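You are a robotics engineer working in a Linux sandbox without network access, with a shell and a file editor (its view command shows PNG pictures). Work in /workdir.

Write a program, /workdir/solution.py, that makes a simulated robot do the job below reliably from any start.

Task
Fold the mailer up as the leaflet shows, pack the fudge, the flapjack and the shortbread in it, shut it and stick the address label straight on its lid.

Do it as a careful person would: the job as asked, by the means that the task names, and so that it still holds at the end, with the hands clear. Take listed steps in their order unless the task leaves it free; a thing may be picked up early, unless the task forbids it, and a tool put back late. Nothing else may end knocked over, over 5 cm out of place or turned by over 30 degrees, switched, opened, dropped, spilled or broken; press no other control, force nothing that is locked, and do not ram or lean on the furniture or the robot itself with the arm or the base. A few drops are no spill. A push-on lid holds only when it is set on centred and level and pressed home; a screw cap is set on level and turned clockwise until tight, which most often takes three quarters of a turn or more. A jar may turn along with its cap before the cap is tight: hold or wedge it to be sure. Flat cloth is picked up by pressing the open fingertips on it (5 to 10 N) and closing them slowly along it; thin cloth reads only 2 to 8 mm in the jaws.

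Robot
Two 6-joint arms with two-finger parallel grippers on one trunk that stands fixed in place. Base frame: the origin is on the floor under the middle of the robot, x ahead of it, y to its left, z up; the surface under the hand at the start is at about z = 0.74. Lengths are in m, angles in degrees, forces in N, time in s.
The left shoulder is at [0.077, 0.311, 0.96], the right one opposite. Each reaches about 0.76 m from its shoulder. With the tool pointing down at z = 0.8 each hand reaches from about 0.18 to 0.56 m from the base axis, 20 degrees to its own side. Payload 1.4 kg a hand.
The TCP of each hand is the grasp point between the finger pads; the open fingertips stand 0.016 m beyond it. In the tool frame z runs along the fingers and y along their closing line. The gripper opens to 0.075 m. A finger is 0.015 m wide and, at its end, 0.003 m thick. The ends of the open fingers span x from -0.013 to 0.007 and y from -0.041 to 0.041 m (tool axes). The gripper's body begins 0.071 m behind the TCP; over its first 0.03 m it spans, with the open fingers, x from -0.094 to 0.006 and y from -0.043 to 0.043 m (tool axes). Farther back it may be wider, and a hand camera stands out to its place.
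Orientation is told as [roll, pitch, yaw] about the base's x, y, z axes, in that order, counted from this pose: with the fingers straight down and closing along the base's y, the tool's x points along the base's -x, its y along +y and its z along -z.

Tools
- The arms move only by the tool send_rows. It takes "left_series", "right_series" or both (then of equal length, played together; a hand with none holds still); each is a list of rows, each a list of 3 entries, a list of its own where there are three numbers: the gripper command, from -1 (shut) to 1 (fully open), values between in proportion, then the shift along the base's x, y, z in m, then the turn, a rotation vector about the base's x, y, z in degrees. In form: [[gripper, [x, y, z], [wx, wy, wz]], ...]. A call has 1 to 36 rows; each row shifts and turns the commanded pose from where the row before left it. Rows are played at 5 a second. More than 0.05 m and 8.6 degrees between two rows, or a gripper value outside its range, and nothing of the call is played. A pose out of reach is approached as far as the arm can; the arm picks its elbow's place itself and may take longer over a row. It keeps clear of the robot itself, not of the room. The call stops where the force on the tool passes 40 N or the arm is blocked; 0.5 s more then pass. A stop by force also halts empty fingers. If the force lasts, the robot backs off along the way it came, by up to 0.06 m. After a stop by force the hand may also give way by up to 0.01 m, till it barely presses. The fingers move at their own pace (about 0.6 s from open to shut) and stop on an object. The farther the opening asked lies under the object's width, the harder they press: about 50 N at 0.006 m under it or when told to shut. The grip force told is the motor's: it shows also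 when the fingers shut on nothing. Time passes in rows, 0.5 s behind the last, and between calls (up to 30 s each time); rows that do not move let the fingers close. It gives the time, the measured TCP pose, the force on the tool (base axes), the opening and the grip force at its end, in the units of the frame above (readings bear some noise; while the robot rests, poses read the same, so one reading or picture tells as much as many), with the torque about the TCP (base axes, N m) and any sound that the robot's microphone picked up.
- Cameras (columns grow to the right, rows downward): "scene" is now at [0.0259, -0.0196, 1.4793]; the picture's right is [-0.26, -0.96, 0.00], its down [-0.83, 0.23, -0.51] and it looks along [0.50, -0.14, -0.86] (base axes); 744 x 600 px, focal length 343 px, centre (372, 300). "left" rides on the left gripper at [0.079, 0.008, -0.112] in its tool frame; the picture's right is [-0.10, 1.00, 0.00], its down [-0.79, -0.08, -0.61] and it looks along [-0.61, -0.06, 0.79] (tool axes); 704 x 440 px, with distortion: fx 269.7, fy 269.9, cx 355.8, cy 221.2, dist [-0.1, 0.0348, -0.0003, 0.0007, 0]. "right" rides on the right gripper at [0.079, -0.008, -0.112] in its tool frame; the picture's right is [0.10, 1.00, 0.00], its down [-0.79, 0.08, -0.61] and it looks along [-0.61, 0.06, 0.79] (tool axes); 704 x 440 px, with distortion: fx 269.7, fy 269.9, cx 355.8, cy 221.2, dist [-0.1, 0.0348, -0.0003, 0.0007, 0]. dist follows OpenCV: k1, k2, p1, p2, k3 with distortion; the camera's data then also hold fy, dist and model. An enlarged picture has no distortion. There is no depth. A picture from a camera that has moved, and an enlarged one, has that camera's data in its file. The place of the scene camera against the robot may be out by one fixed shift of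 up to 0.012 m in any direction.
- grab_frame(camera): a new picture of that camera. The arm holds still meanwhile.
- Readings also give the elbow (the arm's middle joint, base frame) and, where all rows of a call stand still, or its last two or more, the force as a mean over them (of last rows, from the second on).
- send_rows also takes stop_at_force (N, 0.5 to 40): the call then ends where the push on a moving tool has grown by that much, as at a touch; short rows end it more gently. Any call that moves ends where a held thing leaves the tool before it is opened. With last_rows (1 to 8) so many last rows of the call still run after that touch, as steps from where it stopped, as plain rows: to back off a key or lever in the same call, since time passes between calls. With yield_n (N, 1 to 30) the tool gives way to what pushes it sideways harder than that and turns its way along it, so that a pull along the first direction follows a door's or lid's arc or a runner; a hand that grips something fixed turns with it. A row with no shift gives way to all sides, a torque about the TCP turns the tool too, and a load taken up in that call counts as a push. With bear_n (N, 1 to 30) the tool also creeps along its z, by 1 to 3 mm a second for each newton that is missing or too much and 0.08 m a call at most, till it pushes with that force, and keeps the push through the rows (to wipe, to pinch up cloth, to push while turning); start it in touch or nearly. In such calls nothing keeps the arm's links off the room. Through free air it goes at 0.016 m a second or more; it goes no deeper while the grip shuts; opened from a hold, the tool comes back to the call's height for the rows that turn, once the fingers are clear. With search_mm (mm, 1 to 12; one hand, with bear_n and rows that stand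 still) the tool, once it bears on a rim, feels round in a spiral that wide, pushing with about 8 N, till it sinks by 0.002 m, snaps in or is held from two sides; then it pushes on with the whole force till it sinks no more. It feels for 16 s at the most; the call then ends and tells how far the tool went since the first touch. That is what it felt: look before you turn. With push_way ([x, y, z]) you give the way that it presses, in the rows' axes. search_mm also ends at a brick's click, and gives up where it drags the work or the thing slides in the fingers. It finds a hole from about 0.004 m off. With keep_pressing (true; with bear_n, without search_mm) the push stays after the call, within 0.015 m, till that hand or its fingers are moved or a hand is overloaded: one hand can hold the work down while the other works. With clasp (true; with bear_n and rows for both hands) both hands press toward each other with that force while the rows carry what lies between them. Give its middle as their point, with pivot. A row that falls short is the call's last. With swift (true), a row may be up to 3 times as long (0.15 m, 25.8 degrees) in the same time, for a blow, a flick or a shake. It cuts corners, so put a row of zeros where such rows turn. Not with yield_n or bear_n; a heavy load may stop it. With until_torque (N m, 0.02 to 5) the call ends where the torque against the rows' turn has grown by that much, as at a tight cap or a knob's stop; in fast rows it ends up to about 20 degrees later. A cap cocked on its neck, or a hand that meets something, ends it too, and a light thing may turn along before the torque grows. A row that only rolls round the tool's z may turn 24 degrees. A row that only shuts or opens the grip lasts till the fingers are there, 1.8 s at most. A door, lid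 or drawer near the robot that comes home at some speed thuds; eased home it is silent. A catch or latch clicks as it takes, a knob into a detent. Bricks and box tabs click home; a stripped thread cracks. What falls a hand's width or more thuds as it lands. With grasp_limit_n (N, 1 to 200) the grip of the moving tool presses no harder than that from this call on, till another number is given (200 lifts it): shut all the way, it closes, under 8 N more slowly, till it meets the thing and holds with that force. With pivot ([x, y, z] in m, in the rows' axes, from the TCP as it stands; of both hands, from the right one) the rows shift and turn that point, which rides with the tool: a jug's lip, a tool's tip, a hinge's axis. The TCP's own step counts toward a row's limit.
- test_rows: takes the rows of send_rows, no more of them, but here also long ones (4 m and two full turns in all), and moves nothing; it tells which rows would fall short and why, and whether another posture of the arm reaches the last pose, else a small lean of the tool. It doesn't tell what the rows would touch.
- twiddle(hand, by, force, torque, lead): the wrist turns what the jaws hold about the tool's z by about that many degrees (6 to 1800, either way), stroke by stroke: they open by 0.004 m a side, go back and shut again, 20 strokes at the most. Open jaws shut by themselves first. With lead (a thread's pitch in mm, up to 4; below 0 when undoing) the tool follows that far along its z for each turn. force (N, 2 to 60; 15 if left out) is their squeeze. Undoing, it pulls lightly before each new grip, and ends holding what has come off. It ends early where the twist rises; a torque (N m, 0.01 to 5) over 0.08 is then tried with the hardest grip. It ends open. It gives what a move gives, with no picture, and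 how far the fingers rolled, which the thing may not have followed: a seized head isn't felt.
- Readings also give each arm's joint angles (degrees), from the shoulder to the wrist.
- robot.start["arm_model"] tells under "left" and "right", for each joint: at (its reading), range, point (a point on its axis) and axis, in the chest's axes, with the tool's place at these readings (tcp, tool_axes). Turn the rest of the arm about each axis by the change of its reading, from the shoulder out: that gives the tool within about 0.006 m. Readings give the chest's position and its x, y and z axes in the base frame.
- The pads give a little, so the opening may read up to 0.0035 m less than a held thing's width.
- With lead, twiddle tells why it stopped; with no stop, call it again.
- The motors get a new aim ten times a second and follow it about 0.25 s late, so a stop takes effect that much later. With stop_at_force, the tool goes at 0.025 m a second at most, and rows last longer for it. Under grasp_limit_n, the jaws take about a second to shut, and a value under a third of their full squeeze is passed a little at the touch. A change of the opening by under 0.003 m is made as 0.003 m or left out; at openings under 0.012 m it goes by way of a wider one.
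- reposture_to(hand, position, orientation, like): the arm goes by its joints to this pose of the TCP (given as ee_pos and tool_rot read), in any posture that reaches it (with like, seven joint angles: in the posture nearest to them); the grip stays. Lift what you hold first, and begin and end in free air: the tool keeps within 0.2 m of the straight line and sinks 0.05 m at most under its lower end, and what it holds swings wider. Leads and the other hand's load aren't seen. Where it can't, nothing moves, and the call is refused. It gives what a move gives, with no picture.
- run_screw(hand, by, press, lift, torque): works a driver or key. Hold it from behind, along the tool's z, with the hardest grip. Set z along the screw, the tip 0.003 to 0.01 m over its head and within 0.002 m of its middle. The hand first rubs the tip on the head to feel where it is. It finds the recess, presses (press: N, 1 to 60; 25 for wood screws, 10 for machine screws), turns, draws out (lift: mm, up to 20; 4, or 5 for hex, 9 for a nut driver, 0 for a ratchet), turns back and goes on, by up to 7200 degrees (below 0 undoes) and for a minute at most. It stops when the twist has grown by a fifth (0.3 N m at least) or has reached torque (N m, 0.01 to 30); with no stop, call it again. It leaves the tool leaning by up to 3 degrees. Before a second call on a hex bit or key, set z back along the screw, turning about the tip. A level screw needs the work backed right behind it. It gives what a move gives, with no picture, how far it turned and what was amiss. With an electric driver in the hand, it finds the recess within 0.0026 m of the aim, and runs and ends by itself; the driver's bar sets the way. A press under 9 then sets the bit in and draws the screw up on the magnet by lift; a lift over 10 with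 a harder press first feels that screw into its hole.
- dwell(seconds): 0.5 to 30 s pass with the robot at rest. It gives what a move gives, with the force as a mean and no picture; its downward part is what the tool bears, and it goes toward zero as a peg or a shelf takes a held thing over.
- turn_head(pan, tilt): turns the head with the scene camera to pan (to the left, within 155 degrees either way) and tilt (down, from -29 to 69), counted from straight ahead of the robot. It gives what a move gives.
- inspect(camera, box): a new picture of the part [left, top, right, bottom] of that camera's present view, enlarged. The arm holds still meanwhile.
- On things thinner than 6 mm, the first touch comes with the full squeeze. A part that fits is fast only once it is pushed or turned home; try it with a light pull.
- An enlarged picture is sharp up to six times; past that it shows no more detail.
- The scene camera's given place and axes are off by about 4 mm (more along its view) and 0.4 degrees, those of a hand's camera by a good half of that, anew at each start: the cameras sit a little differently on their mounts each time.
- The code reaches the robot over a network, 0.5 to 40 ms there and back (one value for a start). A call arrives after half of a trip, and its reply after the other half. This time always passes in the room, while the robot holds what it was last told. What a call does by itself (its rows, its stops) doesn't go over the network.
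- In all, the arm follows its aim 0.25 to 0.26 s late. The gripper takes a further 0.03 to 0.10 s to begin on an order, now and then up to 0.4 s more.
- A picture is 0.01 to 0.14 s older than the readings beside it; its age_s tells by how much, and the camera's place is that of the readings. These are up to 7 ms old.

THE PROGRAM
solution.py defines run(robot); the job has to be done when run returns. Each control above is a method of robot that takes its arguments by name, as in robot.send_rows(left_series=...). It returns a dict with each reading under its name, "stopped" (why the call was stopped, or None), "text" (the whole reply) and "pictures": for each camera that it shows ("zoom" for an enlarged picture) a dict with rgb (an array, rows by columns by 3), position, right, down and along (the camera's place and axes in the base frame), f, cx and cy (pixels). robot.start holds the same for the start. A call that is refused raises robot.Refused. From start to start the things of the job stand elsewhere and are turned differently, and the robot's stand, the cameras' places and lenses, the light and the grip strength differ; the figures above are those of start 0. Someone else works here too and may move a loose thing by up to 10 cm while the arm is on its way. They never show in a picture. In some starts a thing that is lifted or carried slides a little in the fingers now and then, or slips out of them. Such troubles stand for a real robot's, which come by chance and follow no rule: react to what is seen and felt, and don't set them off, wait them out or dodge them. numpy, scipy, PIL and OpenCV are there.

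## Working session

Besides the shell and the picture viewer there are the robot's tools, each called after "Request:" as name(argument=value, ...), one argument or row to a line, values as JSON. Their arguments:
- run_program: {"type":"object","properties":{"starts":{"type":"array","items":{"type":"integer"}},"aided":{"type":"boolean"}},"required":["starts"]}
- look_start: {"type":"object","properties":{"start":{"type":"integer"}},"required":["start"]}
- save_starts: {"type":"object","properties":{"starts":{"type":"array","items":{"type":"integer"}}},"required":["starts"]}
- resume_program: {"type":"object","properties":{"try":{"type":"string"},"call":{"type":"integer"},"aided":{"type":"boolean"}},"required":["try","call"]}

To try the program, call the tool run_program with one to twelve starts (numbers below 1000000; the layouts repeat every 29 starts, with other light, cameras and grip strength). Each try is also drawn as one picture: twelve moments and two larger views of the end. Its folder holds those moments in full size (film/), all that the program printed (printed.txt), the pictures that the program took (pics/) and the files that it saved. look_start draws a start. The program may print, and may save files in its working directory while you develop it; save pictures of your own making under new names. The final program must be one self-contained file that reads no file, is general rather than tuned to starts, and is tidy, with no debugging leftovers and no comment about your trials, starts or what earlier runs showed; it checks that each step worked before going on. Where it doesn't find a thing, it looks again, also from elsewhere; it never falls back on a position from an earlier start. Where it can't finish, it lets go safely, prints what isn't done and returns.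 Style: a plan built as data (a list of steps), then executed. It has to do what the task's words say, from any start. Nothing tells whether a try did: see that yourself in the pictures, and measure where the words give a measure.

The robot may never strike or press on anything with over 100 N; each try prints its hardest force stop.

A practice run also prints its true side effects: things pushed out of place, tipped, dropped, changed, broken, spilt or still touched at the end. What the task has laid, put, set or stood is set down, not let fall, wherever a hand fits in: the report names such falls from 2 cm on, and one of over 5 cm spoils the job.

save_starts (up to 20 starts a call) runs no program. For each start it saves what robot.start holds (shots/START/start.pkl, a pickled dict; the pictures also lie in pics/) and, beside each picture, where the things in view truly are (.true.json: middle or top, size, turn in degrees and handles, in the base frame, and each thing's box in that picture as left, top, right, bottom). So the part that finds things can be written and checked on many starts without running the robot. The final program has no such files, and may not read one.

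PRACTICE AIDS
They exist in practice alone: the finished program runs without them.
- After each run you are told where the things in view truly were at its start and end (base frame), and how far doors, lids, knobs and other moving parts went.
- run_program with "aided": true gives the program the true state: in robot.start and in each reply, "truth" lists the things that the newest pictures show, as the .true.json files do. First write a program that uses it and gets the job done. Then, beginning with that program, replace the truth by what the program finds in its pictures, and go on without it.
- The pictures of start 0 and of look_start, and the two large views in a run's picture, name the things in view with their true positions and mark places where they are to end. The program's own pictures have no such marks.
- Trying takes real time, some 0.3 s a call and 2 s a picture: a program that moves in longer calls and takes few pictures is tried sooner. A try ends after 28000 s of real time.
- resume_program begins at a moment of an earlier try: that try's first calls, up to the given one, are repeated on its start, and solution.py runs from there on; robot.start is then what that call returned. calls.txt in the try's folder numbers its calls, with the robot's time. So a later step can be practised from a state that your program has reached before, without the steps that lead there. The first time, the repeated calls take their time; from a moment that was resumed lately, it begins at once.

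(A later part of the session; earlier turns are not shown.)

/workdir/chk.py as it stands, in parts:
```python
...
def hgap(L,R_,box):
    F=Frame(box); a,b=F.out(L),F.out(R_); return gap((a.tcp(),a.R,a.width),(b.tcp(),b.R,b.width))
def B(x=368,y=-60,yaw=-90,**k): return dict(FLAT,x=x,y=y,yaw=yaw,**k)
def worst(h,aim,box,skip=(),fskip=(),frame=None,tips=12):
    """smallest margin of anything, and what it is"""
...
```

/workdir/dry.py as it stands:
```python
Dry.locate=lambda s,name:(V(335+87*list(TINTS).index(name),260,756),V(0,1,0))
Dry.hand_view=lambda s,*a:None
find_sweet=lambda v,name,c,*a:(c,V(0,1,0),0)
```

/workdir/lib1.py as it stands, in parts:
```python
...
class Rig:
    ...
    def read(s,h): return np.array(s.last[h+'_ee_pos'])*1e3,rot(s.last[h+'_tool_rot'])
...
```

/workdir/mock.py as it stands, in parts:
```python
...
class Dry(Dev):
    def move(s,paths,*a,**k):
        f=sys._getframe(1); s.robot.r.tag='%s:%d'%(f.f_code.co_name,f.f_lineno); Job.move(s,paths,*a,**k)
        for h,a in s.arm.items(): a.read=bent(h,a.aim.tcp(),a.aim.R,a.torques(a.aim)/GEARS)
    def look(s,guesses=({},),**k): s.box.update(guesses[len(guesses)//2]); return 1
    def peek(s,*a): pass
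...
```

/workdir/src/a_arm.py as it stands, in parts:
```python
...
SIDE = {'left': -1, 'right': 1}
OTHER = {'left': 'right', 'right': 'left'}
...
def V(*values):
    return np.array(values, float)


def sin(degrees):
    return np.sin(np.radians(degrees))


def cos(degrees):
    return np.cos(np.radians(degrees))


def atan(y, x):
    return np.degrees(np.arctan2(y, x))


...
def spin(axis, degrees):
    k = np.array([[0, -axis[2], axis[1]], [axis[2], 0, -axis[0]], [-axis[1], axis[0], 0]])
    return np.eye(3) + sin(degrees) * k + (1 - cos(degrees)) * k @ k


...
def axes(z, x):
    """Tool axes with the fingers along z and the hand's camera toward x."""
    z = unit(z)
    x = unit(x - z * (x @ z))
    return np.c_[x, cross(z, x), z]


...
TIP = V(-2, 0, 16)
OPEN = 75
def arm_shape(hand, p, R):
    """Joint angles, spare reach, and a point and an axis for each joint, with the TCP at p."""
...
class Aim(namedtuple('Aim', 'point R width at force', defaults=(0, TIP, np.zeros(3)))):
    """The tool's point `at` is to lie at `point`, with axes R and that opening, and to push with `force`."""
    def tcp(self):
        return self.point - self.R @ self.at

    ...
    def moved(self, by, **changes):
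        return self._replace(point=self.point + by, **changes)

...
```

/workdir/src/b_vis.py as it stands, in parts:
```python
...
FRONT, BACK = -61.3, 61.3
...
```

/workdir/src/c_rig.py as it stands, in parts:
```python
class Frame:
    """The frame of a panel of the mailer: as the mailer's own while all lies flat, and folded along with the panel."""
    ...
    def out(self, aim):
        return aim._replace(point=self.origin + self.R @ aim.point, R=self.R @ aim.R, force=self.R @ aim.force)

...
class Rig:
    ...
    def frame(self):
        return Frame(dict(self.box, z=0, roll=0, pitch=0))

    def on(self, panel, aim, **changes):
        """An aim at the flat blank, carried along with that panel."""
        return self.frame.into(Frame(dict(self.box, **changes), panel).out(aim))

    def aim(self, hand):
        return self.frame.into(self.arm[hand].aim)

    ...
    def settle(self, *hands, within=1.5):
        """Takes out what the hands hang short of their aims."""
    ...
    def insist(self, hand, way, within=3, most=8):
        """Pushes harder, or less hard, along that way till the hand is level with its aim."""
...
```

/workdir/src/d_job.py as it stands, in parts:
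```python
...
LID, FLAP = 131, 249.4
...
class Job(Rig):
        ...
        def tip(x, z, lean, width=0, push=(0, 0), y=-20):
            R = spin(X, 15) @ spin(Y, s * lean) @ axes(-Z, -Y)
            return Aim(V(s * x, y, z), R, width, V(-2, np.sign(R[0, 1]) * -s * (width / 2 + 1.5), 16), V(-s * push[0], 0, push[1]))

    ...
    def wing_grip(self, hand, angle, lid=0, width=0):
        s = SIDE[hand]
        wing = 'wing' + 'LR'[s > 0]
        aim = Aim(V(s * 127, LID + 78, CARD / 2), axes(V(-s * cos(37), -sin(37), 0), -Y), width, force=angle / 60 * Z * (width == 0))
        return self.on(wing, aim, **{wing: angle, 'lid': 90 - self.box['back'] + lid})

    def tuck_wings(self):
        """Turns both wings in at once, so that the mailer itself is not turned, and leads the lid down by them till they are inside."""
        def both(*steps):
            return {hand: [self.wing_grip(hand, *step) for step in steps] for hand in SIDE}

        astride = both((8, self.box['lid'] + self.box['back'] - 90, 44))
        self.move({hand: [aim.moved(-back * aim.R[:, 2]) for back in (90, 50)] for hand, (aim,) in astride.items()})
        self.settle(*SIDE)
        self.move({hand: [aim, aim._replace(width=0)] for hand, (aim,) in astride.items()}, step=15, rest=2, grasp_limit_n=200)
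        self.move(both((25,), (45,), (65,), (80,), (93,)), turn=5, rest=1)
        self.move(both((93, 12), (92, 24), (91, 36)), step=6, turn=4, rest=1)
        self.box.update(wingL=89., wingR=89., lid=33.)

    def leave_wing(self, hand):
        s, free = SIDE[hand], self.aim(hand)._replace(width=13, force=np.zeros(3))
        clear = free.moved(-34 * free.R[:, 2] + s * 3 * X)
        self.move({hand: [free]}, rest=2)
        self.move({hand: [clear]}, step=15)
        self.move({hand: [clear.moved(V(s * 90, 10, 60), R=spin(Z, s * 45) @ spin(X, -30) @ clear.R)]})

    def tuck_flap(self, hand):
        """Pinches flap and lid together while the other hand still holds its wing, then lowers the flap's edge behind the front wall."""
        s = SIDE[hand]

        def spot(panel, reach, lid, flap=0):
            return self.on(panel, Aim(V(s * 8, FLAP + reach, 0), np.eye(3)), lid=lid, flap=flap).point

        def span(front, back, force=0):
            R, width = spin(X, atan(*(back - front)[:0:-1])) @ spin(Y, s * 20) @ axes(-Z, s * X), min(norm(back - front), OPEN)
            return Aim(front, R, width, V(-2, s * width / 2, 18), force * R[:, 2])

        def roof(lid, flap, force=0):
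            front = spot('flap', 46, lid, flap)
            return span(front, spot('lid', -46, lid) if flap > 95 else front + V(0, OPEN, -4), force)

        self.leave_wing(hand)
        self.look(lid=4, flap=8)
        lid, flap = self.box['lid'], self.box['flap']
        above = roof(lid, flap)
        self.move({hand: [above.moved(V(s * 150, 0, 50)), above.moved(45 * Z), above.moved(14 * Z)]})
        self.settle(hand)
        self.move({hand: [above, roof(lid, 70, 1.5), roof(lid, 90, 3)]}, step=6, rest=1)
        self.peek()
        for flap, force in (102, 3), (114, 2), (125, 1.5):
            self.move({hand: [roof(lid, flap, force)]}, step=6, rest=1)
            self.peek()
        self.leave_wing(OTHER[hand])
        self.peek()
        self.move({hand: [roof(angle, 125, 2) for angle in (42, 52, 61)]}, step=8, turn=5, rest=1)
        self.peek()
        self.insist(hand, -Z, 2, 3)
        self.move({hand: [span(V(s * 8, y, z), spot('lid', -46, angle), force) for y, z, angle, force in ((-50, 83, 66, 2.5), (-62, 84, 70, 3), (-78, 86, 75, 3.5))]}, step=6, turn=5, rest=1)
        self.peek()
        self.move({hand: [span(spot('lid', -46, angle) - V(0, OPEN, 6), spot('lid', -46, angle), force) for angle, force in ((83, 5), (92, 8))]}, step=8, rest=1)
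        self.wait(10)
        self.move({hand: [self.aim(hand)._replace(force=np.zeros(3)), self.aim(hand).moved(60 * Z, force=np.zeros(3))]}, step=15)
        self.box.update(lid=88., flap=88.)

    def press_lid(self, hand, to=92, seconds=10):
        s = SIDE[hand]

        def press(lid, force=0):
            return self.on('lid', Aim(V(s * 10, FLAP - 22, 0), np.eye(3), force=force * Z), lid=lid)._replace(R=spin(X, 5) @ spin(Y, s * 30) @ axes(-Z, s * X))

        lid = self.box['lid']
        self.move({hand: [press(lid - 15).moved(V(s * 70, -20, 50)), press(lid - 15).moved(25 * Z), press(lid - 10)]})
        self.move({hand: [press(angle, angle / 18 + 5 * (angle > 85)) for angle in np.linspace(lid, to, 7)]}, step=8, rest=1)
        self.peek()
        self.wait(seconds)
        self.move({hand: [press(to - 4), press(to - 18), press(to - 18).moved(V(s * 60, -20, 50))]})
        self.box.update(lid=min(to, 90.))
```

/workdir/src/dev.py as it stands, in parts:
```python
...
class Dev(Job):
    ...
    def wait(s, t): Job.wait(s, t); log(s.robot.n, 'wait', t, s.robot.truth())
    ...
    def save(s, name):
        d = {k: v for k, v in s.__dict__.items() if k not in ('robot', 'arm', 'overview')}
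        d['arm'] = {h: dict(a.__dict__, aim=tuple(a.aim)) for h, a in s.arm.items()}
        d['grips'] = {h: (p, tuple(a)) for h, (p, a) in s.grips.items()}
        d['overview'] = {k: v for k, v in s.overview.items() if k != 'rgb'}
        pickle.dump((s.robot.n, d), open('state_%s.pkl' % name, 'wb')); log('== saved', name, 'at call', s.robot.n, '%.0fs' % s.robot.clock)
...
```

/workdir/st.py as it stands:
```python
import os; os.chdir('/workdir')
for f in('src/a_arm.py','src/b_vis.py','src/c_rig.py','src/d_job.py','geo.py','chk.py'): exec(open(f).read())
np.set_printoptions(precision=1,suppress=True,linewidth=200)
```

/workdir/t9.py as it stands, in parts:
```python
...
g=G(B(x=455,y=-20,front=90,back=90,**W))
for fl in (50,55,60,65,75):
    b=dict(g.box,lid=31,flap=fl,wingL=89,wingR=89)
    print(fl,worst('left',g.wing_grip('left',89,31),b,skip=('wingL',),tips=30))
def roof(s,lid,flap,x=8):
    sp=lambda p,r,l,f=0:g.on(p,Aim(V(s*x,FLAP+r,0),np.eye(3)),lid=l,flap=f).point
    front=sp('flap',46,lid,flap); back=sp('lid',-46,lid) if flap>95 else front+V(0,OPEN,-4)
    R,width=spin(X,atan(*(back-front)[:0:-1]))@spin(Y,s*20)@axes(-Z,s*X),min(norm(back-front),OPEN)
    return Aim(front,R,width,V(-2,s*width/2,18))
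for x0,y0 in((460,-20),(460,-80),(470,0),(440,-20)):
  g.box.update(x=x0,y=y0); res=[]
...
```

```bash
cd /workdir && python3 - <<'EOF'
s=open('t9.py').read()
a=s.index('for x0,y0')
open('t9.py','w').write(s[:s.index('for fl in')]+s[s.index('def roof'):a]+'''
def touch(R,X_,z):
    """tip offset at which the finger just meets the back wall"""
    P=[(x,sg*min(3+d*.287,25),16-d) for sg in(-1,1) for d in range(0,88,2) for x in np.linspace(np.interp(d,[0,20,40,55,72,87],[-10,-24,-40,-58,-94,-94]),5,8)]
    q=(np.array(P)-TIP)@R.T+V(X_,0,z); q=q[(q[:,2]<72)&(abs(q[:,0])<98)]
    k=q[:,1].argmin(); return BACK+1.5-q[k,1],q[k,0]
for x0,y0 in((460,-20),(465,-80),(470,0)):
  g.box.update(x=x0,y=y0); res=[]
  for X_ in(0,-15,-30):
    for lean in(25,35,45,55):
      for pitch in(-10,-5,0,8):
        for cam in(1,-1):
          R=spin(X,pitch)@spin(Y,-lean)@axes(-Z,-cam*X); y,cx=touch(R,X_,56)
          a=Aim(V(X_,y,56),R)
          b=dict(g.box,lid=30,flap=90,wingL=89,wingR=89)
          w=worst('left',a,b,fskip=('back','bearL','innerL','topL','outerL'),tips=50)
          hg=min(hgap(a,roof(1,l,f),dict(b,lid=l,flap=f)) for l,f in((32,55),(34,90),(36,125),(62,125)))
          res.append((min(w[0],hg-14),X_,lean,pitch,cam,w,round(hg),round(y),round(cx)))
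  print(x0,y0)
  for X_ in(0,-15,-30):
    for r in sorted([r for r in res if r[1]==X_],reverse=True)[:3]: print('   ',r[1:5],round(r[5][0],1),r[5][1],r[6:])
''')
EOF
python3 t9.py
```

```text
460 -20
    (0, 35, -10, -1) 2.7 lid:f+1 d55 (34, 82, -94)
    (0, 45, -10, -1) 2.6 J6 (41, 85, -97)
    (0, 35, -5, -1) 1.2 lid:body (22, 83, -94)
    (-15, 35, -10, -1) 3.8 lid:f+1 d55 (33, 79, -95)
    (-15, 45, -5, -1) 3.6 lid:body (31, 83, -97)
    (-15, 45, -10, -1) 3.4 lid:f+1 d55 (42, 82, -97)
    (-30, 35, -10, -1) 7.9 lid:f+1 d55 (34, 77, -97)
    (-30, 35, -5, -1) 6.7 lid:f+1 d55 (23, 78, -97)
    (-30, 45, -10, 1) 6.3 reach (28, 71, -53)
465 -80
    (0, 55, -10, 1) 1.1 lid:body (24, 73, -32)
    (0, 55, 0, 1) 0.0 lid:body (19, 76, -34)
    (0, 55, -5, 1) 0.0 lid:body (20, 74, -32)
    (-15, 55, -10, 1) 2.5 wingL:body (36, 73, -47)
    (-15, 55, 8, 1) 0.0 lid:body (27, 80, -52)
    (-15, 55, 0, 1) 0.0 lid:body (31, 76, -49)
    (-30, 55, -10, 1) 3.2 lid:f-1 d55 (46, 73, -62)
    (-30, 45, -5, 1) 2.9 lid:body (25, 72, -55)
    (-30, 55, -5, 1) 1.6 lid:f-1 d55 (45, 74, -62)
470 0
    (0, 45, -10, -1) 3.0 wingL:body (41, 85, -97)
    (0, 35, -5, -1) 1.2 lid:body (22, 83, -94)
    (0, 55, -10, 1) 1.1 lid:body (24, 73, -32)
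    (-15, 55, -10, -1) 5.8 lid:f+1 d72 (55, 85, -97)
    (-15, 55, -5, -1) 4.0 lid:body (46, 86, -96)
    (-15, 45, -5, -1) 3.6 lid:body (31, 83, -97)
    (-30, 35, -5, -1) 6.7 lid:f+1 d55 (23, 78, -97)
    (-30, 35, -10, -1) 5.1 reach (34, 77, -97)
    (-30, 45, -10, -1) 4.9 lid:f+1 d55 (44, 80, -98)
```

```bash
cd /workdir && python3 - <<'EOF'
s=open('src/d_job.py').read()
a=s.index("        def roof(lid, flap, force=0):\n            front = spot"); b=s.index("        self.insist(hand, -Z, 2, 3)\n        self.move({hand: [span(V(s * 8")
new='''        def tip(lid, flap, force=0):
            front = spot('flap', 52, lid, flap)
            return span(front, front + V(0, OPEN, -4))._replace(force=force * V(0, -cos(lid + flap), -sin(lid + flap)))

        def roof(lid, flap, force=0):
            return span(spot('flap', 52, lid, flap), spot('lid', -50, lid), force)

        self.leave_wing(hand)
        self.look(lid=4, flap=8)
        lid, flap = self.box['lid'], self.box['flap']
        above = tip(lid, flap)
        self.move({hand: [above.moved(V(s * 150, 0, 50)), above.moved(45 * Z), above.moved(14 * Z)]})
        self.settle(hand)
        self.move({hand: [above, tip(lid, 57, 1)]}, step=6, rest=1)
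        self.leave_wing(OTHER[hand])
        for flap, force in (72, 1.5), (86, 2.3), (96, 3), (104, 3.3), (112, 3.6):
            self.move({hand: [tip(lid + 2, flap, force)]}, step=6, rest=1)
            self.peek()
        self.wait(5)
        for flap, force in (112, 1.5), (125, 1):
            self.move({hand: [roof(lid + 3, flap, force)]}, step=6, rest=1)
            self.peek()
        for angle in 44, 53, 61:
            self.move({hand: [roof(angle, 125, 2)]}, step=8, turn=5, rest=1)
            self.peek()
'''
s=s[:a]+new+s[b:]
s=s.replace("force=angle / 60 * Z * (width == 0))","force=(angle / 60 * Z + lid / 24 * (s * X + .5 * Y)) * (width == 0))")
open('src/d_job.py','w').write(s)
EOF
grep -n "def wing_grip" -A6 src/d_job.py; ./mk 048 pack2 && python3 mock.py
```

```text
330:    def wing_grip(self, hand, angle, lid=0, width=0):
331-        s = SIDE[hand]
332-        wing = 'wing' + 'LR'[s > 0]
333-        aim = Aim(V(s * 127, LID + 78, CARD / 2), axes(V(-s * cos(37), -sin(37), 0), -Y), width, force=(angle / 60 * Z + lid / 24 * (s * X + .5 * Y)) * (width == 0))
334-        return self.on(wing, aim, **{wing: angle, 'lid': 90 - self.box['back'] + lid})
335-
336-    def tuck_wings(self):
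resume 048_start11 259
y0 None 84s
   fold_flap:1015 {'r j4': 1}
   tuck_wings:1038 {'r j4': 2, 'l j4': 1}
   leave_wing:1044 {'l j4': 3}
   leave_wing:1045 {'r j4': -1, 'l j4': 0}
   leave_wing:1046 {'r j4': 2, 'l j4': 1}
```

```bash
cd /workdir && sed -i 's|lid / 24 \* (s \* X + .5 \* Y)|lid / 24 * (s * X - .7 * Y)|' src/d_job.py && ./mk 048 pack2 && python3 mock.py
```

```text
resume 048_start11 259
y0 None 84s
   fold_flap:1015 {'r j4': 1}
   tuck_wings:1038 {'r j4': 2, 'l j4': 1}
   leave_wing:1044 {'l j4': 3}
   leave_wing:1045 {'r j4': -1, 'l j4': 0}
   leave_wing:1046 {'r j4': 2, 'l j4': 1}
```

Request:
resume_program(
  try="048_start11",
  call=259,
  aided=true,
)

```text
start 11: the program ran to its end; ended at 541 s after 68 calls; force stops 0; side effects: bakes box lid is still touched; bakes box flap is still touched; bakes box right side is still touched; picture: runs/056_start11/film.png
truly, at the start (base frame, m): mailer middle [0.342, -0.106, 0.741], turned -85.0 degrees; fudge middle [0.335, 0.254, 0.756], turned -86.0 degrees; mailer inside top [0.346, -0.106, 0.743], turned -85.0 degrees; flapjack middle [0.422, 0.264, 0.756], turned -83.0 degrees; shortbread middle [0.508, 0.275, 0.756], turned -80.0 degrees; address label middle [0.362, -0.491, 0.815], turned -59.0 degrees; orange t-shirt middle [0.321, 0.461, 0.751], its own corners (two of the hem, then the upper outer ends) [[0.44, 0.485, 0.753], [0.438, 0.42, 0.749], [0.352, 0.391, 0.749], [0.353, 0.534, 0.751]], the middle of its top edge [0.446, 0.464, 0.748], 27% lying open; mailer front wall middle [0.246, -0.114, 0.741], turned to 0.0 degrees (shut 90.0, open 0.0); mailer right front ear middle [0.257, -0.236, 0.741], turned to -0.0 degrees (shut 90.0, open 0.0); mailer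 right outer wall middle [0.352, -0.239, 0.741], turned to 0.0 degrees (shut 90.0, open 0.0); mailer right wall top middle [0.355, -0.277, 0.741], turned to 0.0 degrees (shut 90.0, open 0.0); mailer back wall middle [0.438, -0.099, 0.741], turned to -0.0 degrees (shut 90.0, open 0.0); mailer right back ear middle [0.446, -0.221, 0.741], turned to 0.0 degrees (shut 90.0, open 0.0); mailer right inner wall middle [0.358, -0.314, 0.741], turned to 0.0 degrees (shut 90.0, open 0.0); mailer left front ear middle [0.237, 0.008, 0.741], turned to -0.0 degrees (shut 90.0, open 0.0); mailer left outer wall middle [0.331, 0.026, 0.741], turned to 0.0 degrees (shut 90.0, open 0.0)
truly, at the end (base frame, m): mailer middle [0.273, -0.337, 0.806], turned -136.0 degrees; fudge middle [0.318, -0.307, 0.803], turned -52.0 degrees; mailer inside top [0.276, -0.339, 0.807], turned -136.0 degrees; flapjack middle [0.24, -0.383, 0.83], turned -43.0 degrees; shortbread middle [0.277, -0.344, 0.816], turned -47.0 degrees; address label middle [0.362, -0.491, 0.815], turned -59.0 degrees; mailer lid middle [0.338, -0.359, 0.933], turned to -3.1 degrees (shut 90.0, open 0.0); mailer tuck flap middle [0.328, -0.329, 0.989], turned to 94.6 degrees (shut 90.0, open 0.0); mailer right lid wing middle [0.252, -0.417, 0.959], turned to 44.9 degrees (shut 90.0, open 0.0); mailer right wall top middle [0.216, -0.387, 0.895], turned to 93.2 degrees (shut 90.0, open 0.0); mailer back wall middle [0.321, -0.374, 0.842], turned to 89.1 degrees (shut 90.0, open 0.0); mailer left lid wing middle [0.399, -0.275, 0.909], turned to 45.1 degrees (shut 90.0, open 0.0); mailer right inner wall middle [0.214, -0.391, 0.861], turned to 86.2 degrees (shut 90.0, open 0.0); mailer left wall top middle [0.349, -0.259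, 0.85], turned to 93.4 degrees (shut 90.0, open 0.0); mailer right outer wall middle [0.209, -0.396, 0.863], turned to 89.6 degrees (shut 90.0, open 0.0); mailer front wall middle [0.235, -0.286, 0.836], turned to 90.3 degrees (shut 90.0, open 0.0)
truly, parts that move: mailer front wall turns from 90 (shut) to 0 (open) degrees: 0 at the start, 0 to 91.1 on the way, 90.3 at the end; mailer right front ear turns from 90 (shut) to 0 (open) degrees: -0 at the start, -0 to -0 on the way, -0 at the end; mailer right outer wall turns from 90 (shut) to 0 (open) degrees: 0 at the start, 0 to 89.6 on the way, 89.6 at the end; mailer right wall top turns from 90 (shut) to 0 (open) degrees: 0 at the start, 0 to 95 on the way, 93.2 at the end; mailer back wall turns from 90 (shut) to 0 (open) degrees: -0 at the start, -0 to 91.1 on the way, 89.1 at the end; mailer right back ear turns from 90 (shut) to 0 (open) degrees: 0 at the start, 0 to 0 on the way, 0 at the end; mailer right inner wall turns from 90 (shut) to 0 (open) degrees: 0 at the start, 0 to 87.5 on the way, 86.2 at the end; mailer left front ear turns from 90 (shut) to 0 (open) degrees: -0 at the start, -0 to -0 on the way, -0 at the end
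```

```bash
cd /workdir && ./lg2 200 200 | sed -n '/saved flap/,$p' | grep -v -E 'settle|zoom M'
```

```text
== saved flap at call 278 449s
279 452s tuck_wings:1034 l [2.7 -0.8 1.1][-0.6 0.1 -0.8] F[-1 -7 0] w43.9/0 r [-0.1 0.2 2.6][0.6 0.4 0.1] F[2 2 3] w43.9/0 M(454 -10 0|-90 t0) flap=54 
283 457s tuck_wings:1036 l [-0.1 0.8 6.4][0.6 -0.4 -0.1] F[-2 -3 0] w2.1/53 r [0.3 -1.6 1.2][0.1 0.2 -0.3] F[-1 -3 -1] w2.1/53 M(453 -9 0|-90 t0) wingR=8 wingL=9 flap=53 
284 462s tuck_wings:1037 l [-2. 1.3 7.4][1.1 -1.3 -0.8] F[-4 -3 1] w2.1/53 r [-0.6 0.1 1.5][0.5 0.4 -0.2] F[5 -2 0] w2.1/53 M(455 -11 1|-89 t0) wingR=94 wingL=92 flap=52 
285 465s tuck_wings:1038 l [-2. 3.5 12.9][-3.2 0.9 0.3] F[-5 1 4] w2.1/53 r [-1.5 3.4 7.3][-4.2 -1.2 -0.6] F[3 1 2] w2.3/53 M(461 -9 1|-90 t0) wingR=91 wingL=91 flap=50 lid=31
== saved wings at call 285 465s
286 466s leave_wing:1044 r [2. 1.2 3.7][-4.9 -5. -0.9] F[-1 2 -2] w13.3/0 M(462 -12 0|-89 t0) wingL=90 wingR=86 flap=50 lid=31
287 468s leave_wing:1045 r [-0.3 0.5 0. ][-7.3 -9.4 -0.1] F[-1 2 3] w13.3/0 M(463 -13 0|-88 t0) wingL=89 wingR=86 flap=50 lid=31
288 470s leave_wing:1046 r [-1.3 -0.8 -1.1][-0.4 0. -0.5] F[-2 1 -4] w13.3/0 M(463 -13 0|-88 t0) wingL=88 flap=50 lid=31 wingR=86 
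 fit (454.9 -19.1|-88.5) lid=34 flap=49 wingR=89 wingL=89 q0.78 
290 474s tuck_flap:1070 r [1.6 -4. -6.7][-1.4 -0.3 0.2] F[7 -9 -5] w74.9/0 M(463 -14 0|-88 t0) flap=50 wingL=88 lid=31 wingR=86 
294 478s tuck_flap:1072 r [-0.5 0.1 2. ][0.1 -0.3 0.1] F[-1 3 3] w74.9/0 M(463 -14 0|-88 t0) flap=58 wingL=88 lid=31 wingR=86 
295 479s leave_wing:1044 l [-1.8 0.3 6.7][-4.3 4.3 -0.4] F[0 1 1] w13.0/0 M(463 -15 0|-88 t0) flap=60 wingL=86 lid=30 wingR=86 
296 480s leave_wing:1045 l [-2.1 1.2 2.6][-5. 6.2 -0.7] F[0 2 -3] w13.0/0 M(463 -15 0|-88 t0) flap=60 wingL=86 lid=30 wingR=86 
297 482s leave_wing:1046 l [0.8 -2.5 -1.4][0.3 -0.5 -0.1] F[-1 -8 -2] w13.0/0 M(463 -15 0|-88 t0) flap=61 lid=30 wingR=86 wingL=86 
298 484s tuck_flap:1075 r [-0.5 3.3 0.9][0.8 -0.2 -0.2] F[-2 3 2] w74.9/0 M(463 -15 0|-88 t0) flap=79 lid=30 wingR=86 wingL=86 
300 485s tuck_flap:1075 r [1.1 1.7 5.6][0.9 -0.3 -0.1] F[6 -14 -1] w74.9/1 M(463 -15 0|-88 t0) flap=86 lid=30 wingR=86 wingL=86 
302 486s tuck_flap:1075 r [1.2 1.7 4.8][0.9 -0.9 -0.2] F[2 -4 2] w74.9/0 M(463 -15 0|-88 t0) flap=96 lid=30 wingR=86 wingL=86 
304 488s tuck_flap:1075 r [1.3 1.2 5.4][1. -0.7 -0.3] F[0 -4 2] w74.9/0 M(463 -15 0|-88 t0) flap=103 lid=30 wingR=86 wingL=86 
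306 489s tuck_flap:1075 r [1.5 3.4 6.1][1.2 -0.8 0. ] F[0 0 3] w74.9/0 M(465 -15 0|-87 t0) flap=111 lid=30 wingR=86 wingL=86 
308 wait 5 M(465 -15 0|-87 t0) flap=111 lid=30 wingR=86 wingL=86 
309 496s tuck_flap:1079 r [-2.8 11.9 1.7][2.4 0.3 -0.1] F[-3 6 2] w58.0/3 M(452 -14 0|-88 t0) flap=124 lid=15 wingR=50 wingL=51 
311 STOP stopped in row 3 (right hand): the held thing left the tool; the comma
311 497s tuck_flap:1079 r [-2.4 7.6 3.5][1.3 0.3 -0.1] F[1 -1 -1] w48.9/2 M(445 -14 0|-88 t0) flap=133 lid=13 wingR=50 wingL=51 
313 498s tuck_flap:1082 r [-3.3 9. 6.4][2. 0.2 -0.3] F[-3 6 3] w48.9/2 M(445 -14 0|-88 t0) flap=132 lid=18 wingR=50 wingL=50 
315 499s tuck_flap:1082 r [-4.8 17.5 13.8][3.8 1.1 -0.8] F[-2 4 2] w49.1/3 M(445 -14 1|-88 t0) flap=136 lid=22 wingR=50 topR=94 wingL=49 innerR=86 topL=94 
317 501s tuck_flap:1082 r [-6.6 25.7 24.6][5.6 1.7 -1.4] F[-1 3 4] w49.4/3 M(440 -13 1|-89 t0) lid=22 flap=144 wingR=48 topR=95 wingL=48 innerR=85 topL=95 
319 502s insist:596 r [-7.1 26.1 24.2][5.9 1.9 -1.5] F[2 2 7] w49.4/4 M(440 -13 0|-89 t0) lid=23 flap=145 wingR=47 topR=95 wingL=46 innerR=85 topL=95 
320 504s tuck_flap:1085 r [-9.2 25.9 13.9][6.7 1. -0.2] F[2 -1 4] w72.3/0 M(433 -12 0|-89 t0) lid=17 flap=85 wingR=45 topR=94 wingL=45 innerR=86 topL=95 
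322 505s tuck_flap:1087 r [-10.8 34.8 29.6][8.7 1.1 -0.5] F[0 1 16] w74.9/0 M(433 -11 4|-89 t4) lid=23 flap=85 wingR=45 topR=94 innerR=86 topL=94 wingL=45 
323 wait 10 M(435 -11 3|-89 t3) lid=23 flap=85 wingR=45 topR=94 innerR=86 topL=94 wingL=45 
324 517s tuck_flap:1089 r [3.6 2.9 -3.4][0.9 -1.5 -0. ] F[1 -3 -2] w74.9/0 M(410 -20 0|-90 t0) lid=16 flap=82 wingR=45 wingL=45 innerR=86 topL=94 
 fit (442.1 -19.8|-90.3) lid=85 flap=88 wingR=89 wingL=89 q0.07 y~4.8 flap~7.8
327 wait 20 M(273 -337 65|-136 t14) lid=-3 flap=95 wingR=45 wingL=45 innerR=86 
== saved shut at call 327 541s
309_zoom 311_zoom 319_zoom 329_zoom 341_zoom 351_zoom 353_zoom 356_zoom 358_zoom 360_zoom 363_zoom 365_zoom 367_zoom 369_zoom 371_zoom 374_zoom 380_zoom 
```

```bash
cd /workdir && d=$(ls -d runs/056*) && python3 - <<EOF
from PIL import Image
ims=[Image.open('$d/pics/%s_zoom.png'%n) for n in (353,360,363,365)]
w,h=ims[0].size
o=Image.new('RGB',(4*330,330))
for k,i in enumerate(ims): o.paste(i.crop((int(w*.27),int(h*.15),int(w*.77),int(h*.15+w*.5))).resize((330,330)),(k*330,0))
o.save('pics/m.png')
EOF
```

```text
(no output)
```

View /workdir/pics/m.png

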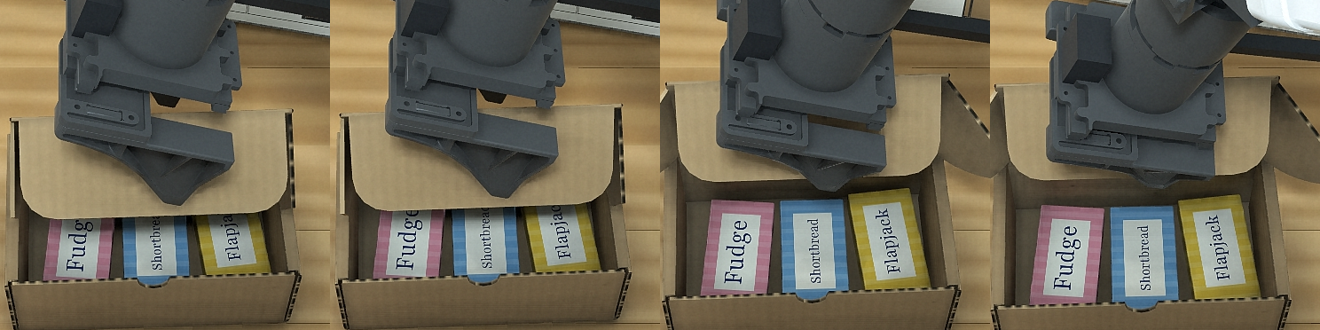

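```bash
cd /workdir && cat > t10.py <<'EOF'
exec(open('st.py').read())
W={n+s:90 for n in('fear','bear','outer','top','inner') for s in 'LR'}
class G(Job):
    def __init__(s,box): s.box=box
def grip(g,hand,u,v,sl,angle,lid,width=0):
    s=SIDE[hand]; wing='wing'+'LR'[s>0]
    return g.on(wing,Aim(V(s*(86.8+v),LID+u,1.5),axes(V(-s*cos(sl),-sin(sl),0),-Y),width),**{wing:angle,'lid':lid})
for x0 in(450,475):
 g=G(B(x=x0,y=-30,front=90,back=90,**W)); res=[]
 for u in(58,64,70,78):
  for v in(38,44):
   for sl in(37,43,49,55):
    o=[]
    for hand in('left','right'):
     for ang,lid,w in((8,2,44),(45,2,0),(75,2,0),(93,2,0),(91,38,0)):
        b=dict(g.box,lid=lid,flap=53,wingL=ang,wingR=ang)
        a=grip(g,hand,u,v,sl,ang,lid,w)
        m=worst(hand,a,b,skip=('wingL','wingR'),tips=8); o.append((round(m[0],1),m[1],hand[0],ang,lid))
    a=g.frame.out(grip(g,'right',u,v,sl,91,38)); j=arm_shape('right',a.tcp(),a.R)[0]
    res.append((min(o),u,v,sl,round(j[3])))
 print(x0)
 for r in sorted(res,reverse=True)[:9]: print('  ',r)
 print('   now',[r for r in res if r[1:4]==(78,38,37)])
EOF
python3 t10.py | sed 's/np.float64//g'
```

```text
450
   (((1.5), 'flap:f+1 d72', 'r', 75, 2), 58, 44, 49, -81)
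   (((0.6), 'flap:f+1 d72', 'r', 91, 38), 70, 44, 55, -62)
   (((0.0), 'flap:f+1 d72', 'r', 91, 38), 70, 38, 49, -78)
   (((0.0), 'flap:f+1 d72', 'r', 91, 38), 64, 44, 49, -80)
   (((0.0), 'flap:f+1 d72', 'r', 91, 38), 58, 44, 55, -65)
   (((0.0), 'flap:f+1 d72', 'r', 91, 38), 58, 38, 49, -80)
   (((0.0), 'flap:f+1 d55', 'r', 93, 2), 78, 38, 55, -59)
   (((0.0), 'flap:f+1 d55', 'r', 91, 38), 78, 44, 49, -78)
   (((0.0), 'flap:f+1 d55', 'r', 91, 38), 70, 38, 55, -61)
   now [(((-34.9), 'J4', 'r', 91, 38), 78, 38, 37, -110)]
475
   (((1.5), 'flap:f+1 d72', 'r', 75, 2), 58, 44, 49, -78)
   (((0.6), 'flap:f+1 d72', 'r', 91, 38), 70, 44, 55, -61)
   (((0.0), 'flap:f+1 d72', 'r', 91, 38), 70, 38, 49, -75)
   (((0.0), 'flap:f+1 d72', 'r', 91, 38), 64, 44, 49, -78)
   (((0.0), 'flap:f+1 d72', 'r', 91, 38), 58, 44, 55, -63)
   (((0.0), 'flap:f+1 d72', 'r', 91, 38), 58, 38, 49, -77)
   (((0.0), 'flap:f+1 d55', 'r', 93, 2), 78, 38, 55, -58)
   (((0.0), 'flap:f+1 d55', 'r', 91, 38), 78, 44, 49, -75)
   (((0.0), 'flap:f+1 d55', 'r', 91, 38), 70, 38, 55, -60)
   now [(((-28.2), 'J4', 'r', 91, 38), 78, 38, 37, -106)]
```

```bash
cd /workdir && python3 - <<'EOF'
s=open('src/d_job.py').read()
a=s.index("    def tuck_flap(self, hand):"); b=s.index("    def press_lid(")
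new='''    def tuck_flap(self, hand):
        """Folds the flap with one fingertip, and with the other on the lid lowers the flap's edge behind the front wall."""
        s = SIDE[hand]

        def spot(panel, reach, lid, flap=0):
            return self.on(panel, Aim(V(s * 8, FLAP + reach, 0), np.eye(3)), lid=lid, flap=flap).point

        def bracket(point, tilt, width, ahead, down, finger=1):
            return Aim(point, spin(X, tilt) @ spin(Y, s * 20) @ axes(-Z, s * X), width, V(-2, finger * s * width / 2, 18), V(0, ahead, -down))

        def fold(lid, flap, ahead=0, down=0):
            return bracket(spot('flap', 49, lid, flap), max(lid - 42, -5), 66, ahead, down)

        def press(lid, tilt, width, down):
            return bracket(spot('lid', -60, lid), tilt, width, 0, down, -1)

        self.leave_wing(hand)
        self.look(lid=4, flap=8)
        lid, flap = self.box['lid'], self.box['flap']
        above = fold(lid, flap)
        self.move({hand: [above.moved(V(s * 150, 0, 50)), above.moved(45 * Z), above.moved(14 * Z)]})
        self.settle(hand)
        self.move({hand: [above, fold(lid, 57, 0, 1)]}, step=6, rest=1)
        self.leave_wing(OTHER[hand])
        for each in (34, 75, 0, 2.5), (35, 92, .8, 3), (36, 103, 1.5, 3.2), (38, 112, 2, 3.2), (45, 113, 2, 3.2), (52, 113, 1.5, 3.2), (58, 113, 1.5, 3.2), (64, 113, 1.5, 3.2):
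            self.move({hand: [fold(*each)]}, step=5, rest=1)
            self.peek()
        for each in (68, 16, 71, 4), (73, 9, 75, 5), (80, 3, 75, 7):
            self.move({hand: [press(*each)]}, step=5, turn=4, rest=1)
            self.peek()
        self.move({hand: [press(92, 0, 75, 10)]}, step=5, rest=1)
        self.wait(10)
        self.move({hand: [self.aim(hand)._replace(force=np.zeros(3)), self.aim(hand).moved(60 * Z, force=np.zeros(3))]}, step=15)
        self.box.update(lid=88., flap=88.)

'''
s=s[:a]+new+s[b:]
s=s.replace("force=(angle / 60 * Z + lid / 24 * (s * X - .7 * Y)) * (width == 0))","force=angle / 60 * Z * (width == 0))").replace("(92, 24), (91, 36))","(92, 24), (91, 33))").replace("wingR=89., lid=33.)","wingR=89., lid=31.)")
open('src/d_job.py','w').write(s)
EOF
./mk 048 pack2 && python3 mock.py
```

```text
resume 048_start11 259
y0 None 82s
   fold_flap:1015 {'r j4': 1}
   tuck_wings:1038 {'r j4': 3, 'l j4': 2}
   leave_wing:1044 {'l j4': 1}
   leave_wing:1045 {'r j4': 2, 'l j4': 2}
   tuck_flap:1068 {'r reach': 11}
```

Request:
resume_program(
  try="048_start11",
  call=259,
  aided=true,
)

```text
start 11: the program ran to its end; ended at 534 s after 66 calls; force stops 0; side effects: bakes box lid is still touched; bakes box right side is still touched; bakes box flap is still touched; picture: runs/057_start11/film.png
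truly, at the start (base frame, m): mailer middle [0.342, -0.106, 0.741], turned -85.0 degrees; fudge middle [0.335, 0.254, 0.756], turned -86.0 degrees; mailer inside top [0.346, -0.106, 0.743], turned -85.0 degrees; flapjack middle [0.422, 0.264, 0.756], turned -83.0 degrees; shortbread middle [0.508, 0.275, 0.756], turned -80.0 degrees; address label middle [0.362, -0.491, 0.815], turned -59.0 degrees; orange t-shirt middle [0.321, 0.461, 0.751], its own corners (two of the hem, then the upper outer ends) [[0.44, 0.485, 0.753], [0.438, 0.42, 0.749], [0.352, 0.391, 0.749], [0.353, 0.534, 0.751]], the middle of its top edge [0.446, 0.464, 0.748], 27% lying open; mailer front wall middle [0.246, -0.114, 0.741], turned to 0.0 degrees (shut 90.0, open 0.0); mailer right front ear middle [0.257, -0.236, 0.741], turned to -0.0 degrees (shut 90.0, open 0.0); mailer right outer wall middle [0.352, -0.239, 0.741], turned to 0.0 degrees (shut 90.0, open 0.0); mailer right wall top middle [0.355, -0.277, 0.741], turned to 0.0 degrees (shut 90.0, open 0.0); mailer back wall middle [0.438, -0.099, 0.741], turned to -0.0 degrees (shut 90.0, open 0.0); mailer right back ear middle [0.446, -0.221, 0.741], turned to 0.0 degrees (shut 90.0, open 0.0); mailer right inner wall middle [0.358, -0.314, 0.741], turned to 0.0 degrees (shut 90.0, open 0.0); mailer left front ear middle [0.237, 0.008, 0.741], turned to -0.0 degrees (shut 90.0, open 0.0); mailer left outer wall middle [0.331, 0.026, 0.741], turned to 0.0 degrees (shut 90.0, open 0.0)
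truly, at the end (base frame, m): mailer middle [0.273, -0.336, 0.809], turned -136.0 degrees; fudge middle [0.32, -0.306, 0.806], turned -53.0 degrees; mailer inside top [0.276, -0.339, 0.81], turned -136.0 degrees; flapjack middle [0.242, -0.384, 0.832], turned -42.0 degrees; shortbread middle [0.282, -0.346, 0.819], turned -47.0 degrees; address label middle [0.362, -0.491, 0.815], turned -59.0 degrees; mailer lid middle [0.338, -0.359, 0.936], turned to -3.8 degrees (shut 90.0, open 0.0); mailer tuck flap middle [0.33, -0.329, 1.003], turned to 75.4 degrees (shut 90.0, open 0.0); mailer right lid wing middle [0.252, -0.415, 0.962], turned to 50.6 degrees (shut 90.0, open 0.0); mailer right wall top middle [0.216, -0.388, 0.898], turned to 91.7 degrees (shut 90.0, open 0.0); mailer back wall middle [0.321, -0.373, 0.845], turned to 89.2 degrees (shut 90.0, open 0.0); mailer left lid wing middle [0.396, -0.275, 0.914], turned to 52.3 degrees (shut 90.0, open 0.0); mailer right inner wall middle [0.214, -0.391, 0.864], turned to 87.7 degrees (shut 90.0, open 0.0); mailer right outer wall middle [0.209, -0.396, 0.865], turned to 89.6 degrees (shut 90.0, open 0.0); mailer left wall top middle [0.349, -0.258, 0.854], turned to 89.4 degrees (shut 90.0, open 0.0); mailer front wall middle [0.234, -0.286, 0.84], turned to 90.3 degrees (shut 90.0, open 0.0)
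truly, parts that move: mailer front wall turns from 90 (shut) to 0 (open) degrees: 0 at the start, 0 to 91.1 on the way, 90.3 at the end; mailer right front ear turns from 90 (shut) to 0 (open) degrees: -0 at the start, -0 to 89.6 on the way, 89.6 at the end; mailer right outer wall turns from 90 (shut) to 0 (open) degrees: 0 at the start, 0 to 89.6 on the way, 89.6 at the end; mailer right wall top turns from 90 (shut) to 0 (open) degrees: 0 at the start, 0 to 92.7 on the way, 91.7 at the end; mailer back wall turns from 90 (shut) to 0 (open) degrees: -0 at the start, -0 to 91.1 on the way, 89.2 at the end; mailer right back ear turns from 90 (shut) to 0 (open) degrees: 0 at the start, 0 to 0 on the way, 0 at the end; mailer right inner wall turns from 90 (shut) to 0 (open) degrees: 0 at the start, 0 to 87.7 on the way, 87.7 at the end; mailer left front ear turns from 90 (shut) to 0 (open) degrees: -0 at the start, -0 to -0 on the way, -0 at the end
```

```bash
cd /workdir && ./lg2 200 200 | sed -n '/saved wings/,$p' | grep -v -E 'settle|zoom M'
```

```text
== saved wings at call 287 467s
288 468s leave_wing:1044 r [-2.5 2. 0.4][-2.1 -2.6 -0.9] F[1 1 1] w13.3/1 M(463 -5 1|-90 t0) wingR=86 wingL=91 flap=50 lid=30
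289 469s leave_wing:1045 r [-3.5 2.7 -4. ][-2.8 -4.1 -0.4] F[1 2 -8] w13.0/0 M(463 -5 1|-90 t0) wingL=91 wingR=86 flap=50 lid=30
290 471s leave_wing:1046 r [-1.6 3.8 0.9][0.1 -0.1 -0.4] F[-2 -4 -1] w13.0/0 M(463 -6 1|-90 t0) wingL=91 flap=50 lid=30 wingR=86 
 fit (454.2 -11.5|-90.2) lid=33 flap=49 wingR=89 wingL=89 q0.76 
292 475s tuck_flap:1068 r [-1.3 0.5 1.1][0.3 0.1 -0.1] F[-4 7 3] w66.0/0 M(462 -6 1|-90 t0) flap=50 wingL=91 lid=30 wingR=86 
294 477s tuck_flap:1070 r [0.1 -0.2 5.7][0.3 0. -0.1] F[-2 3 4] w66.3/1 M(462 -7 0|-89 t0) flap=53 wingL=91 lid=30 wingR=86 
295 478s leave_wing:1044 l [-4.7 -0.1 6.7][-1.6 0.7 -0. ] F[-1 0 1] w13.0/0 M(462 -7 0|-89 t0) flap=56 wingL=86 lid=29 wingR=86 
296 480s leave_wing:1045 l [-3. -0.5 4.1][-2.1 1.7 -0.4] F[1 3 -1] w13.0/0 M(462 -7 0|-89 t0) flap=57 wingL=86 lid=29 wingR=86 
297 482s leave_wing:1046 l [0.5 -2.1 0.9][1.1 -0.7 0.3] F[0 -4 -1] w13.0/0 M(462 -7 0|-89 t0) flap=58 lid=28 wingR=86 wingL=86 
298 483s tuck_flap:1073 r [-0.1 2.2 0.7][0.3 -0.2 0.1] F[-4 10 6] w66.3/1 M(462 -7 0|-89 t0) flap=81 lid=28 wingR=86 wingL=86 
300 485s tuck_flap:1073 r [0.4 1.9 3.5][0.5 -0.7 -0. ] F[0 0 4] w66.3/0 M(462 -7 0|-89 t0) flap=93 lid=30 wingR=86 wingL=86 
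302 486s tuck_flap:1073 r [1.1 1.1 3.1][0.5 -0.7 -0.1] F[0 -5 3] w66.3/1 M(462 -7 0|-89 t0) flap=103 lid=31 wingR=86 wingL=86 
304 487s tuck_flap:1073 r [1.5 2.6 0.8][0.5 -0.6 0.1] F[-1 1 4] w66.3/0 M(462 -7 0|-89 t0) flap=114 lid=31 wingR=86 wingL=87 
306 489s tuck_flap:1073 r [1.8 9.9 -1.5][1.5 -0.2 0. ] F[-2 3 3] w66.3/1 M(462 -7 0|-89 t0) flap=121 lid=31 wingR=86 wingL=87 
308 491s tuck_flap:1073 r [-1.1 19.7 2. ][3.9 -0.1 0. ] F[-1 2 3] w66.3/2 M(458 -7 0|-89 t0) lid=21 flap=110 wingR=80 wingL=81 
310 492s tuck_flap:1073 r [-1.7 24.9 4.4][4.2 -0.1 -0.3] F[-2 5 2] w66.0/1 M(458 -7 0|-89 t0) lid=21 flap=86 wingR=80 wingL=81 
312 493s tuck_flap:1073 r [-2.5 26.5 8.6][4.7 0.5 -0.9] F[-2 4 2] w66.0/1 M(457 -7 0|-89 t0) lid=24 flap=90 wingR=82 wingL=83 
314 494s tuck_flap:1076 r [-4.3 22. 17.9][5.7 0.8 -0.8] F[2 -1 5] w69.4/2 M(450 -5 0|-88 t0) lid=23 flap=86 wingR=82 wingL=82 
316 496s tuck_flap:1076 r [-4. 27.8 22.9][7. 0.3 -0.9] F[1 -2 8] w73.6/2 M(450 -5 0|-88 t0) lid=18 flap=87 wingR=51 wingL=75 
318 497s tuck_flap:1076 r [-3.6 33.5 29.6][8.4 0.1 -1.1] F[1 -1 11] w73.6/1 M(450 -5 0|-88 t0) lid=14 flap=87 wingR=51 wingL=53 
320 498s tuck_flap:1078 r [-3.5 39.7 40.3][10.1 -0.1 -1.1] F[3 -3 17] w73.6/1 M(450 -5 3|-88 t2) lid=16 flap=87 wingR=51 wingL=53 
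321 wait 10 M(450 -5 2|-88 t2) lid=17 flap=87 wingR=51 wingL=52 
322 510s tuck_flap:1080 r [3.2 7.6 -4.7][1.5 -1.4 -0.2] F[1 0 -1] w73.6/1 M(424 -10 0|-92 t0) lid=13 flap=68 wingR=51 wingL=52 
 fit (442.2 -11.0|-90.4) lid=85 flap=88 wingR=89 wingL=89 q0.07 y~5.7 flap~7.3
325 wait 20 M(273 -336 68|-136 t14) lid=-4 flap=75 wingR=51 wingL=52 
== saved shut at call 325 534s
309_zoom 311_zoom 319_zoom 331_zoom 343_zoom 352_zoom 354_zoom 356_zoom 358_zoom 360_zoom 362_zoom 364_zoom 366_zoom 368_zoom 370_zoom 372_zoom 378_zoom 
```

```bash
cd /workdir && python3 - <<'EOF'
s=open('t10.py').read()
s=s[:s.index('for x0')]+'''
def fine(w):
    P=[]
    for sg in(-1,1):
        for d in np.arange(8,88,2.):
            xm=np.interp(d,[0,20,40,55,72,87],[-10,-24,-40,-58,-94,-94]); t=min(3+d*.287,25)
            P+=[(x,sg*(w/2+y),16-d) for x in np.arange(xm,5,2.) for y in(0,t/2,t)]
    P+=[(x,y,z) for z in np.arange(-110,-70,2.) for x in np.arange(-94,6,2.) for y in(-43,-20,0,20,43)]
    return np.array(P)
def most_flap(g,u,v,sl):
    best=180
    for ang,w in((60,3),(75,3),(93,3),(91,13)):
        a=g.frame.out(grip(g,'right',u,v,sl,ang,0,w)); P=a.tcp()+fine(w)@a.R.T
        F=Frame(dict(g.box,lid=0,flap=0),'flap'); q=(P-F.origin)@F.R; q[:,1]-=FLAP; q[:,2]-=1.5
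        r=np.hypot(q[:,1],q[:,2]); lim=82.3-np.where(r>42.6,20-np.sqrt(np.clip(400-(r-42.6)**2,0,None)),0)
        k=(r<63.5)&(abs(q[:,0])<lim+1)
        if k.any(): best=min(best,(atan(q[k,2],q[k,1])-np.degrees(1.5/r[k])).min())
    return round(best)
for x0 in(450,470):
 g=G(B(x=x0,y=-30,front=90,back=90,**W))
 for u,v in((78,40),(70,44),(62,44),(56,44)):
   o=[]
   for sl in(37,42,47,52):
     top=min(max(l for l in range(10,60) if all(abs(arm_shape(h,a.tcp(),a.R)[0][3])<87 for a in[g.frame.out(grip(g,h,u,v,sl,91,l))])) for h in SIDE)
     b=dict(g.box,lid=top,flap=0,wingL=91,wingR=91); m=worst('right',grip(g,'right',u,v,sl,91,top),b,skip=('wingR',),tips=0)
     o.append('sl%d: flap<%s lid<%d %s %.0f'%(sl,most_flap(g,u,v,sl) if x0==450 else '',top,m[1],m[0]))
   print(x0,u,v,' | '.join(o))
'''
open('t10.py','w').write(s)
EOF
python3 t10.py
```

```text
450 78 40 sl37: flap<50 lid<30 J4 4 | sl42: flap<37 lid<35 J4 0 | sl47: flap<26 lid<39 J4 2 | sl52: flap<14 lid<43 J4 3
450 70 44 sl37: flap<54 lid<30 J4 0 | sl42: flap<41 lid<34 J4 2 | sl47: flap<27 lid<38 J4 3 | sl52: flap<14 lid<43 J4 0
450 62 44 sl37: flap<52 lid<29 J4 3 | sl42: flap<35 lid<33 J4 5 | sl47: flap<23 lid<38 J4 2 | sl52: flap<13 lid<42 J4 3
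450 56 44 sl37: flap<48 lid<29 J4 1 | sl42: flap<35 lid<33 J4 3 | sl47: flap<23 lid<38 J4 0 | sl52: flap<14 lid<42 J4 2
470 78 40 sl37: flap< lid<31 J4 2 | sl42: flap< lid<35 J4 4 | sl47: flap< lid<40 J4 0 | sl52: flap< lid<44 J4 2
470 70 44 sl37: flap< lid<30 J4 4 | sl42: flap< lid<35 J4 0 | sl47: flap< lid<39 J4 2 | sl52: flap< lid<43 J4 4
470 62 44 sl37: flap< lid<30 J4 2 | sl42: flap< lid<34 J4 3 | sl47: flap< lid<39 J4 1 | sl52: flap< lid<43 J4 2
470 56 44 sl37: flap< lid<30 J4 0 | sl42: flap< lid<34 J4 2 | sl47: flap< lid<38 J4 4 | sl52: flap< lid<43 table:cam 1
```

```bash
cd /workdir && python3 - <<'EOF'
s=open('src/d_job.py').read()
a=s.index("        self.leave_wing(hand)\n        self.look(lid=4"); b=s.index("        for each in (68, 16, 71, 4)")
new='''        def bear(lid, down=0):
            return bracket(spot('flap', 12, lid, 52 + 2 * down), 0, 30, 0, down)

        self.leave_wing(hand)
        self.look(lid=4, flap=8)
        above = bear(self.box['lid'])
        self.move({hand: [above.moved(V(s * 150, -20, 50)), above.moved(V(0, -10, 40)), above.moved(12 * Z)]})
        self.settle(hand)
        self.move({hand: [above, bear(32, 2.5)]}, step=6, rest=1)
        self.leave_wing(OTHER[hand])
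        for each in (35, 4), (42, 4), (50, 3):
            self.move({hand: [bear(*each)]}, step=5, rest=1)
            self.peek()
        self.insist(hand, -Z, 3, 4)
        self.move({hand: [bear(40), bear(36).moved(25 * Z), bear(36).moved(V(s * 150, -20, 50))]}, step=25)
        self.box['lid'] = 40.
        self.look(lid=6, flap=8)
        self.save('stable')
        lid, flap = self.box['lid'], self.box['flap']
        above = fold(lid, flap)
        self.move({hand: [above.moved(45 * Z), above.moved(14 * Z)]})
        self.settle(hand)
        self.move({hand: [above]}, step=6)
        for each in (lid + 1, 75, 0, 2), (lid + 2, 92, .8, 2.5), (lid + 3, 103, 1.5, 2.8), (lid + 5, 112, 2, 3), (52, 113, 1.5, 3), (58, 113, 1.5, 3), (64, 113, 1.5, 3):
            self.move({hand: [fold(*each)]}, step=5, rest=1)
            self.peek()
'''
s=s[:a]+new+s[b:]
open('src/d_job.py','w').write(s)
EOF
./mk 048 pack2 && python3 mock.py
```

```text
resume 048_start11 259
y0 None 95s
   fold_flap:1015 {'r j4': 1}
   tuck_wings:1038 {'r j4': 3, 'l j4': 2}
   leave_wing:1044 {'l j4': 1}
   leave_wing:1045 {'r j4': 2, 'l j4': 2}
```

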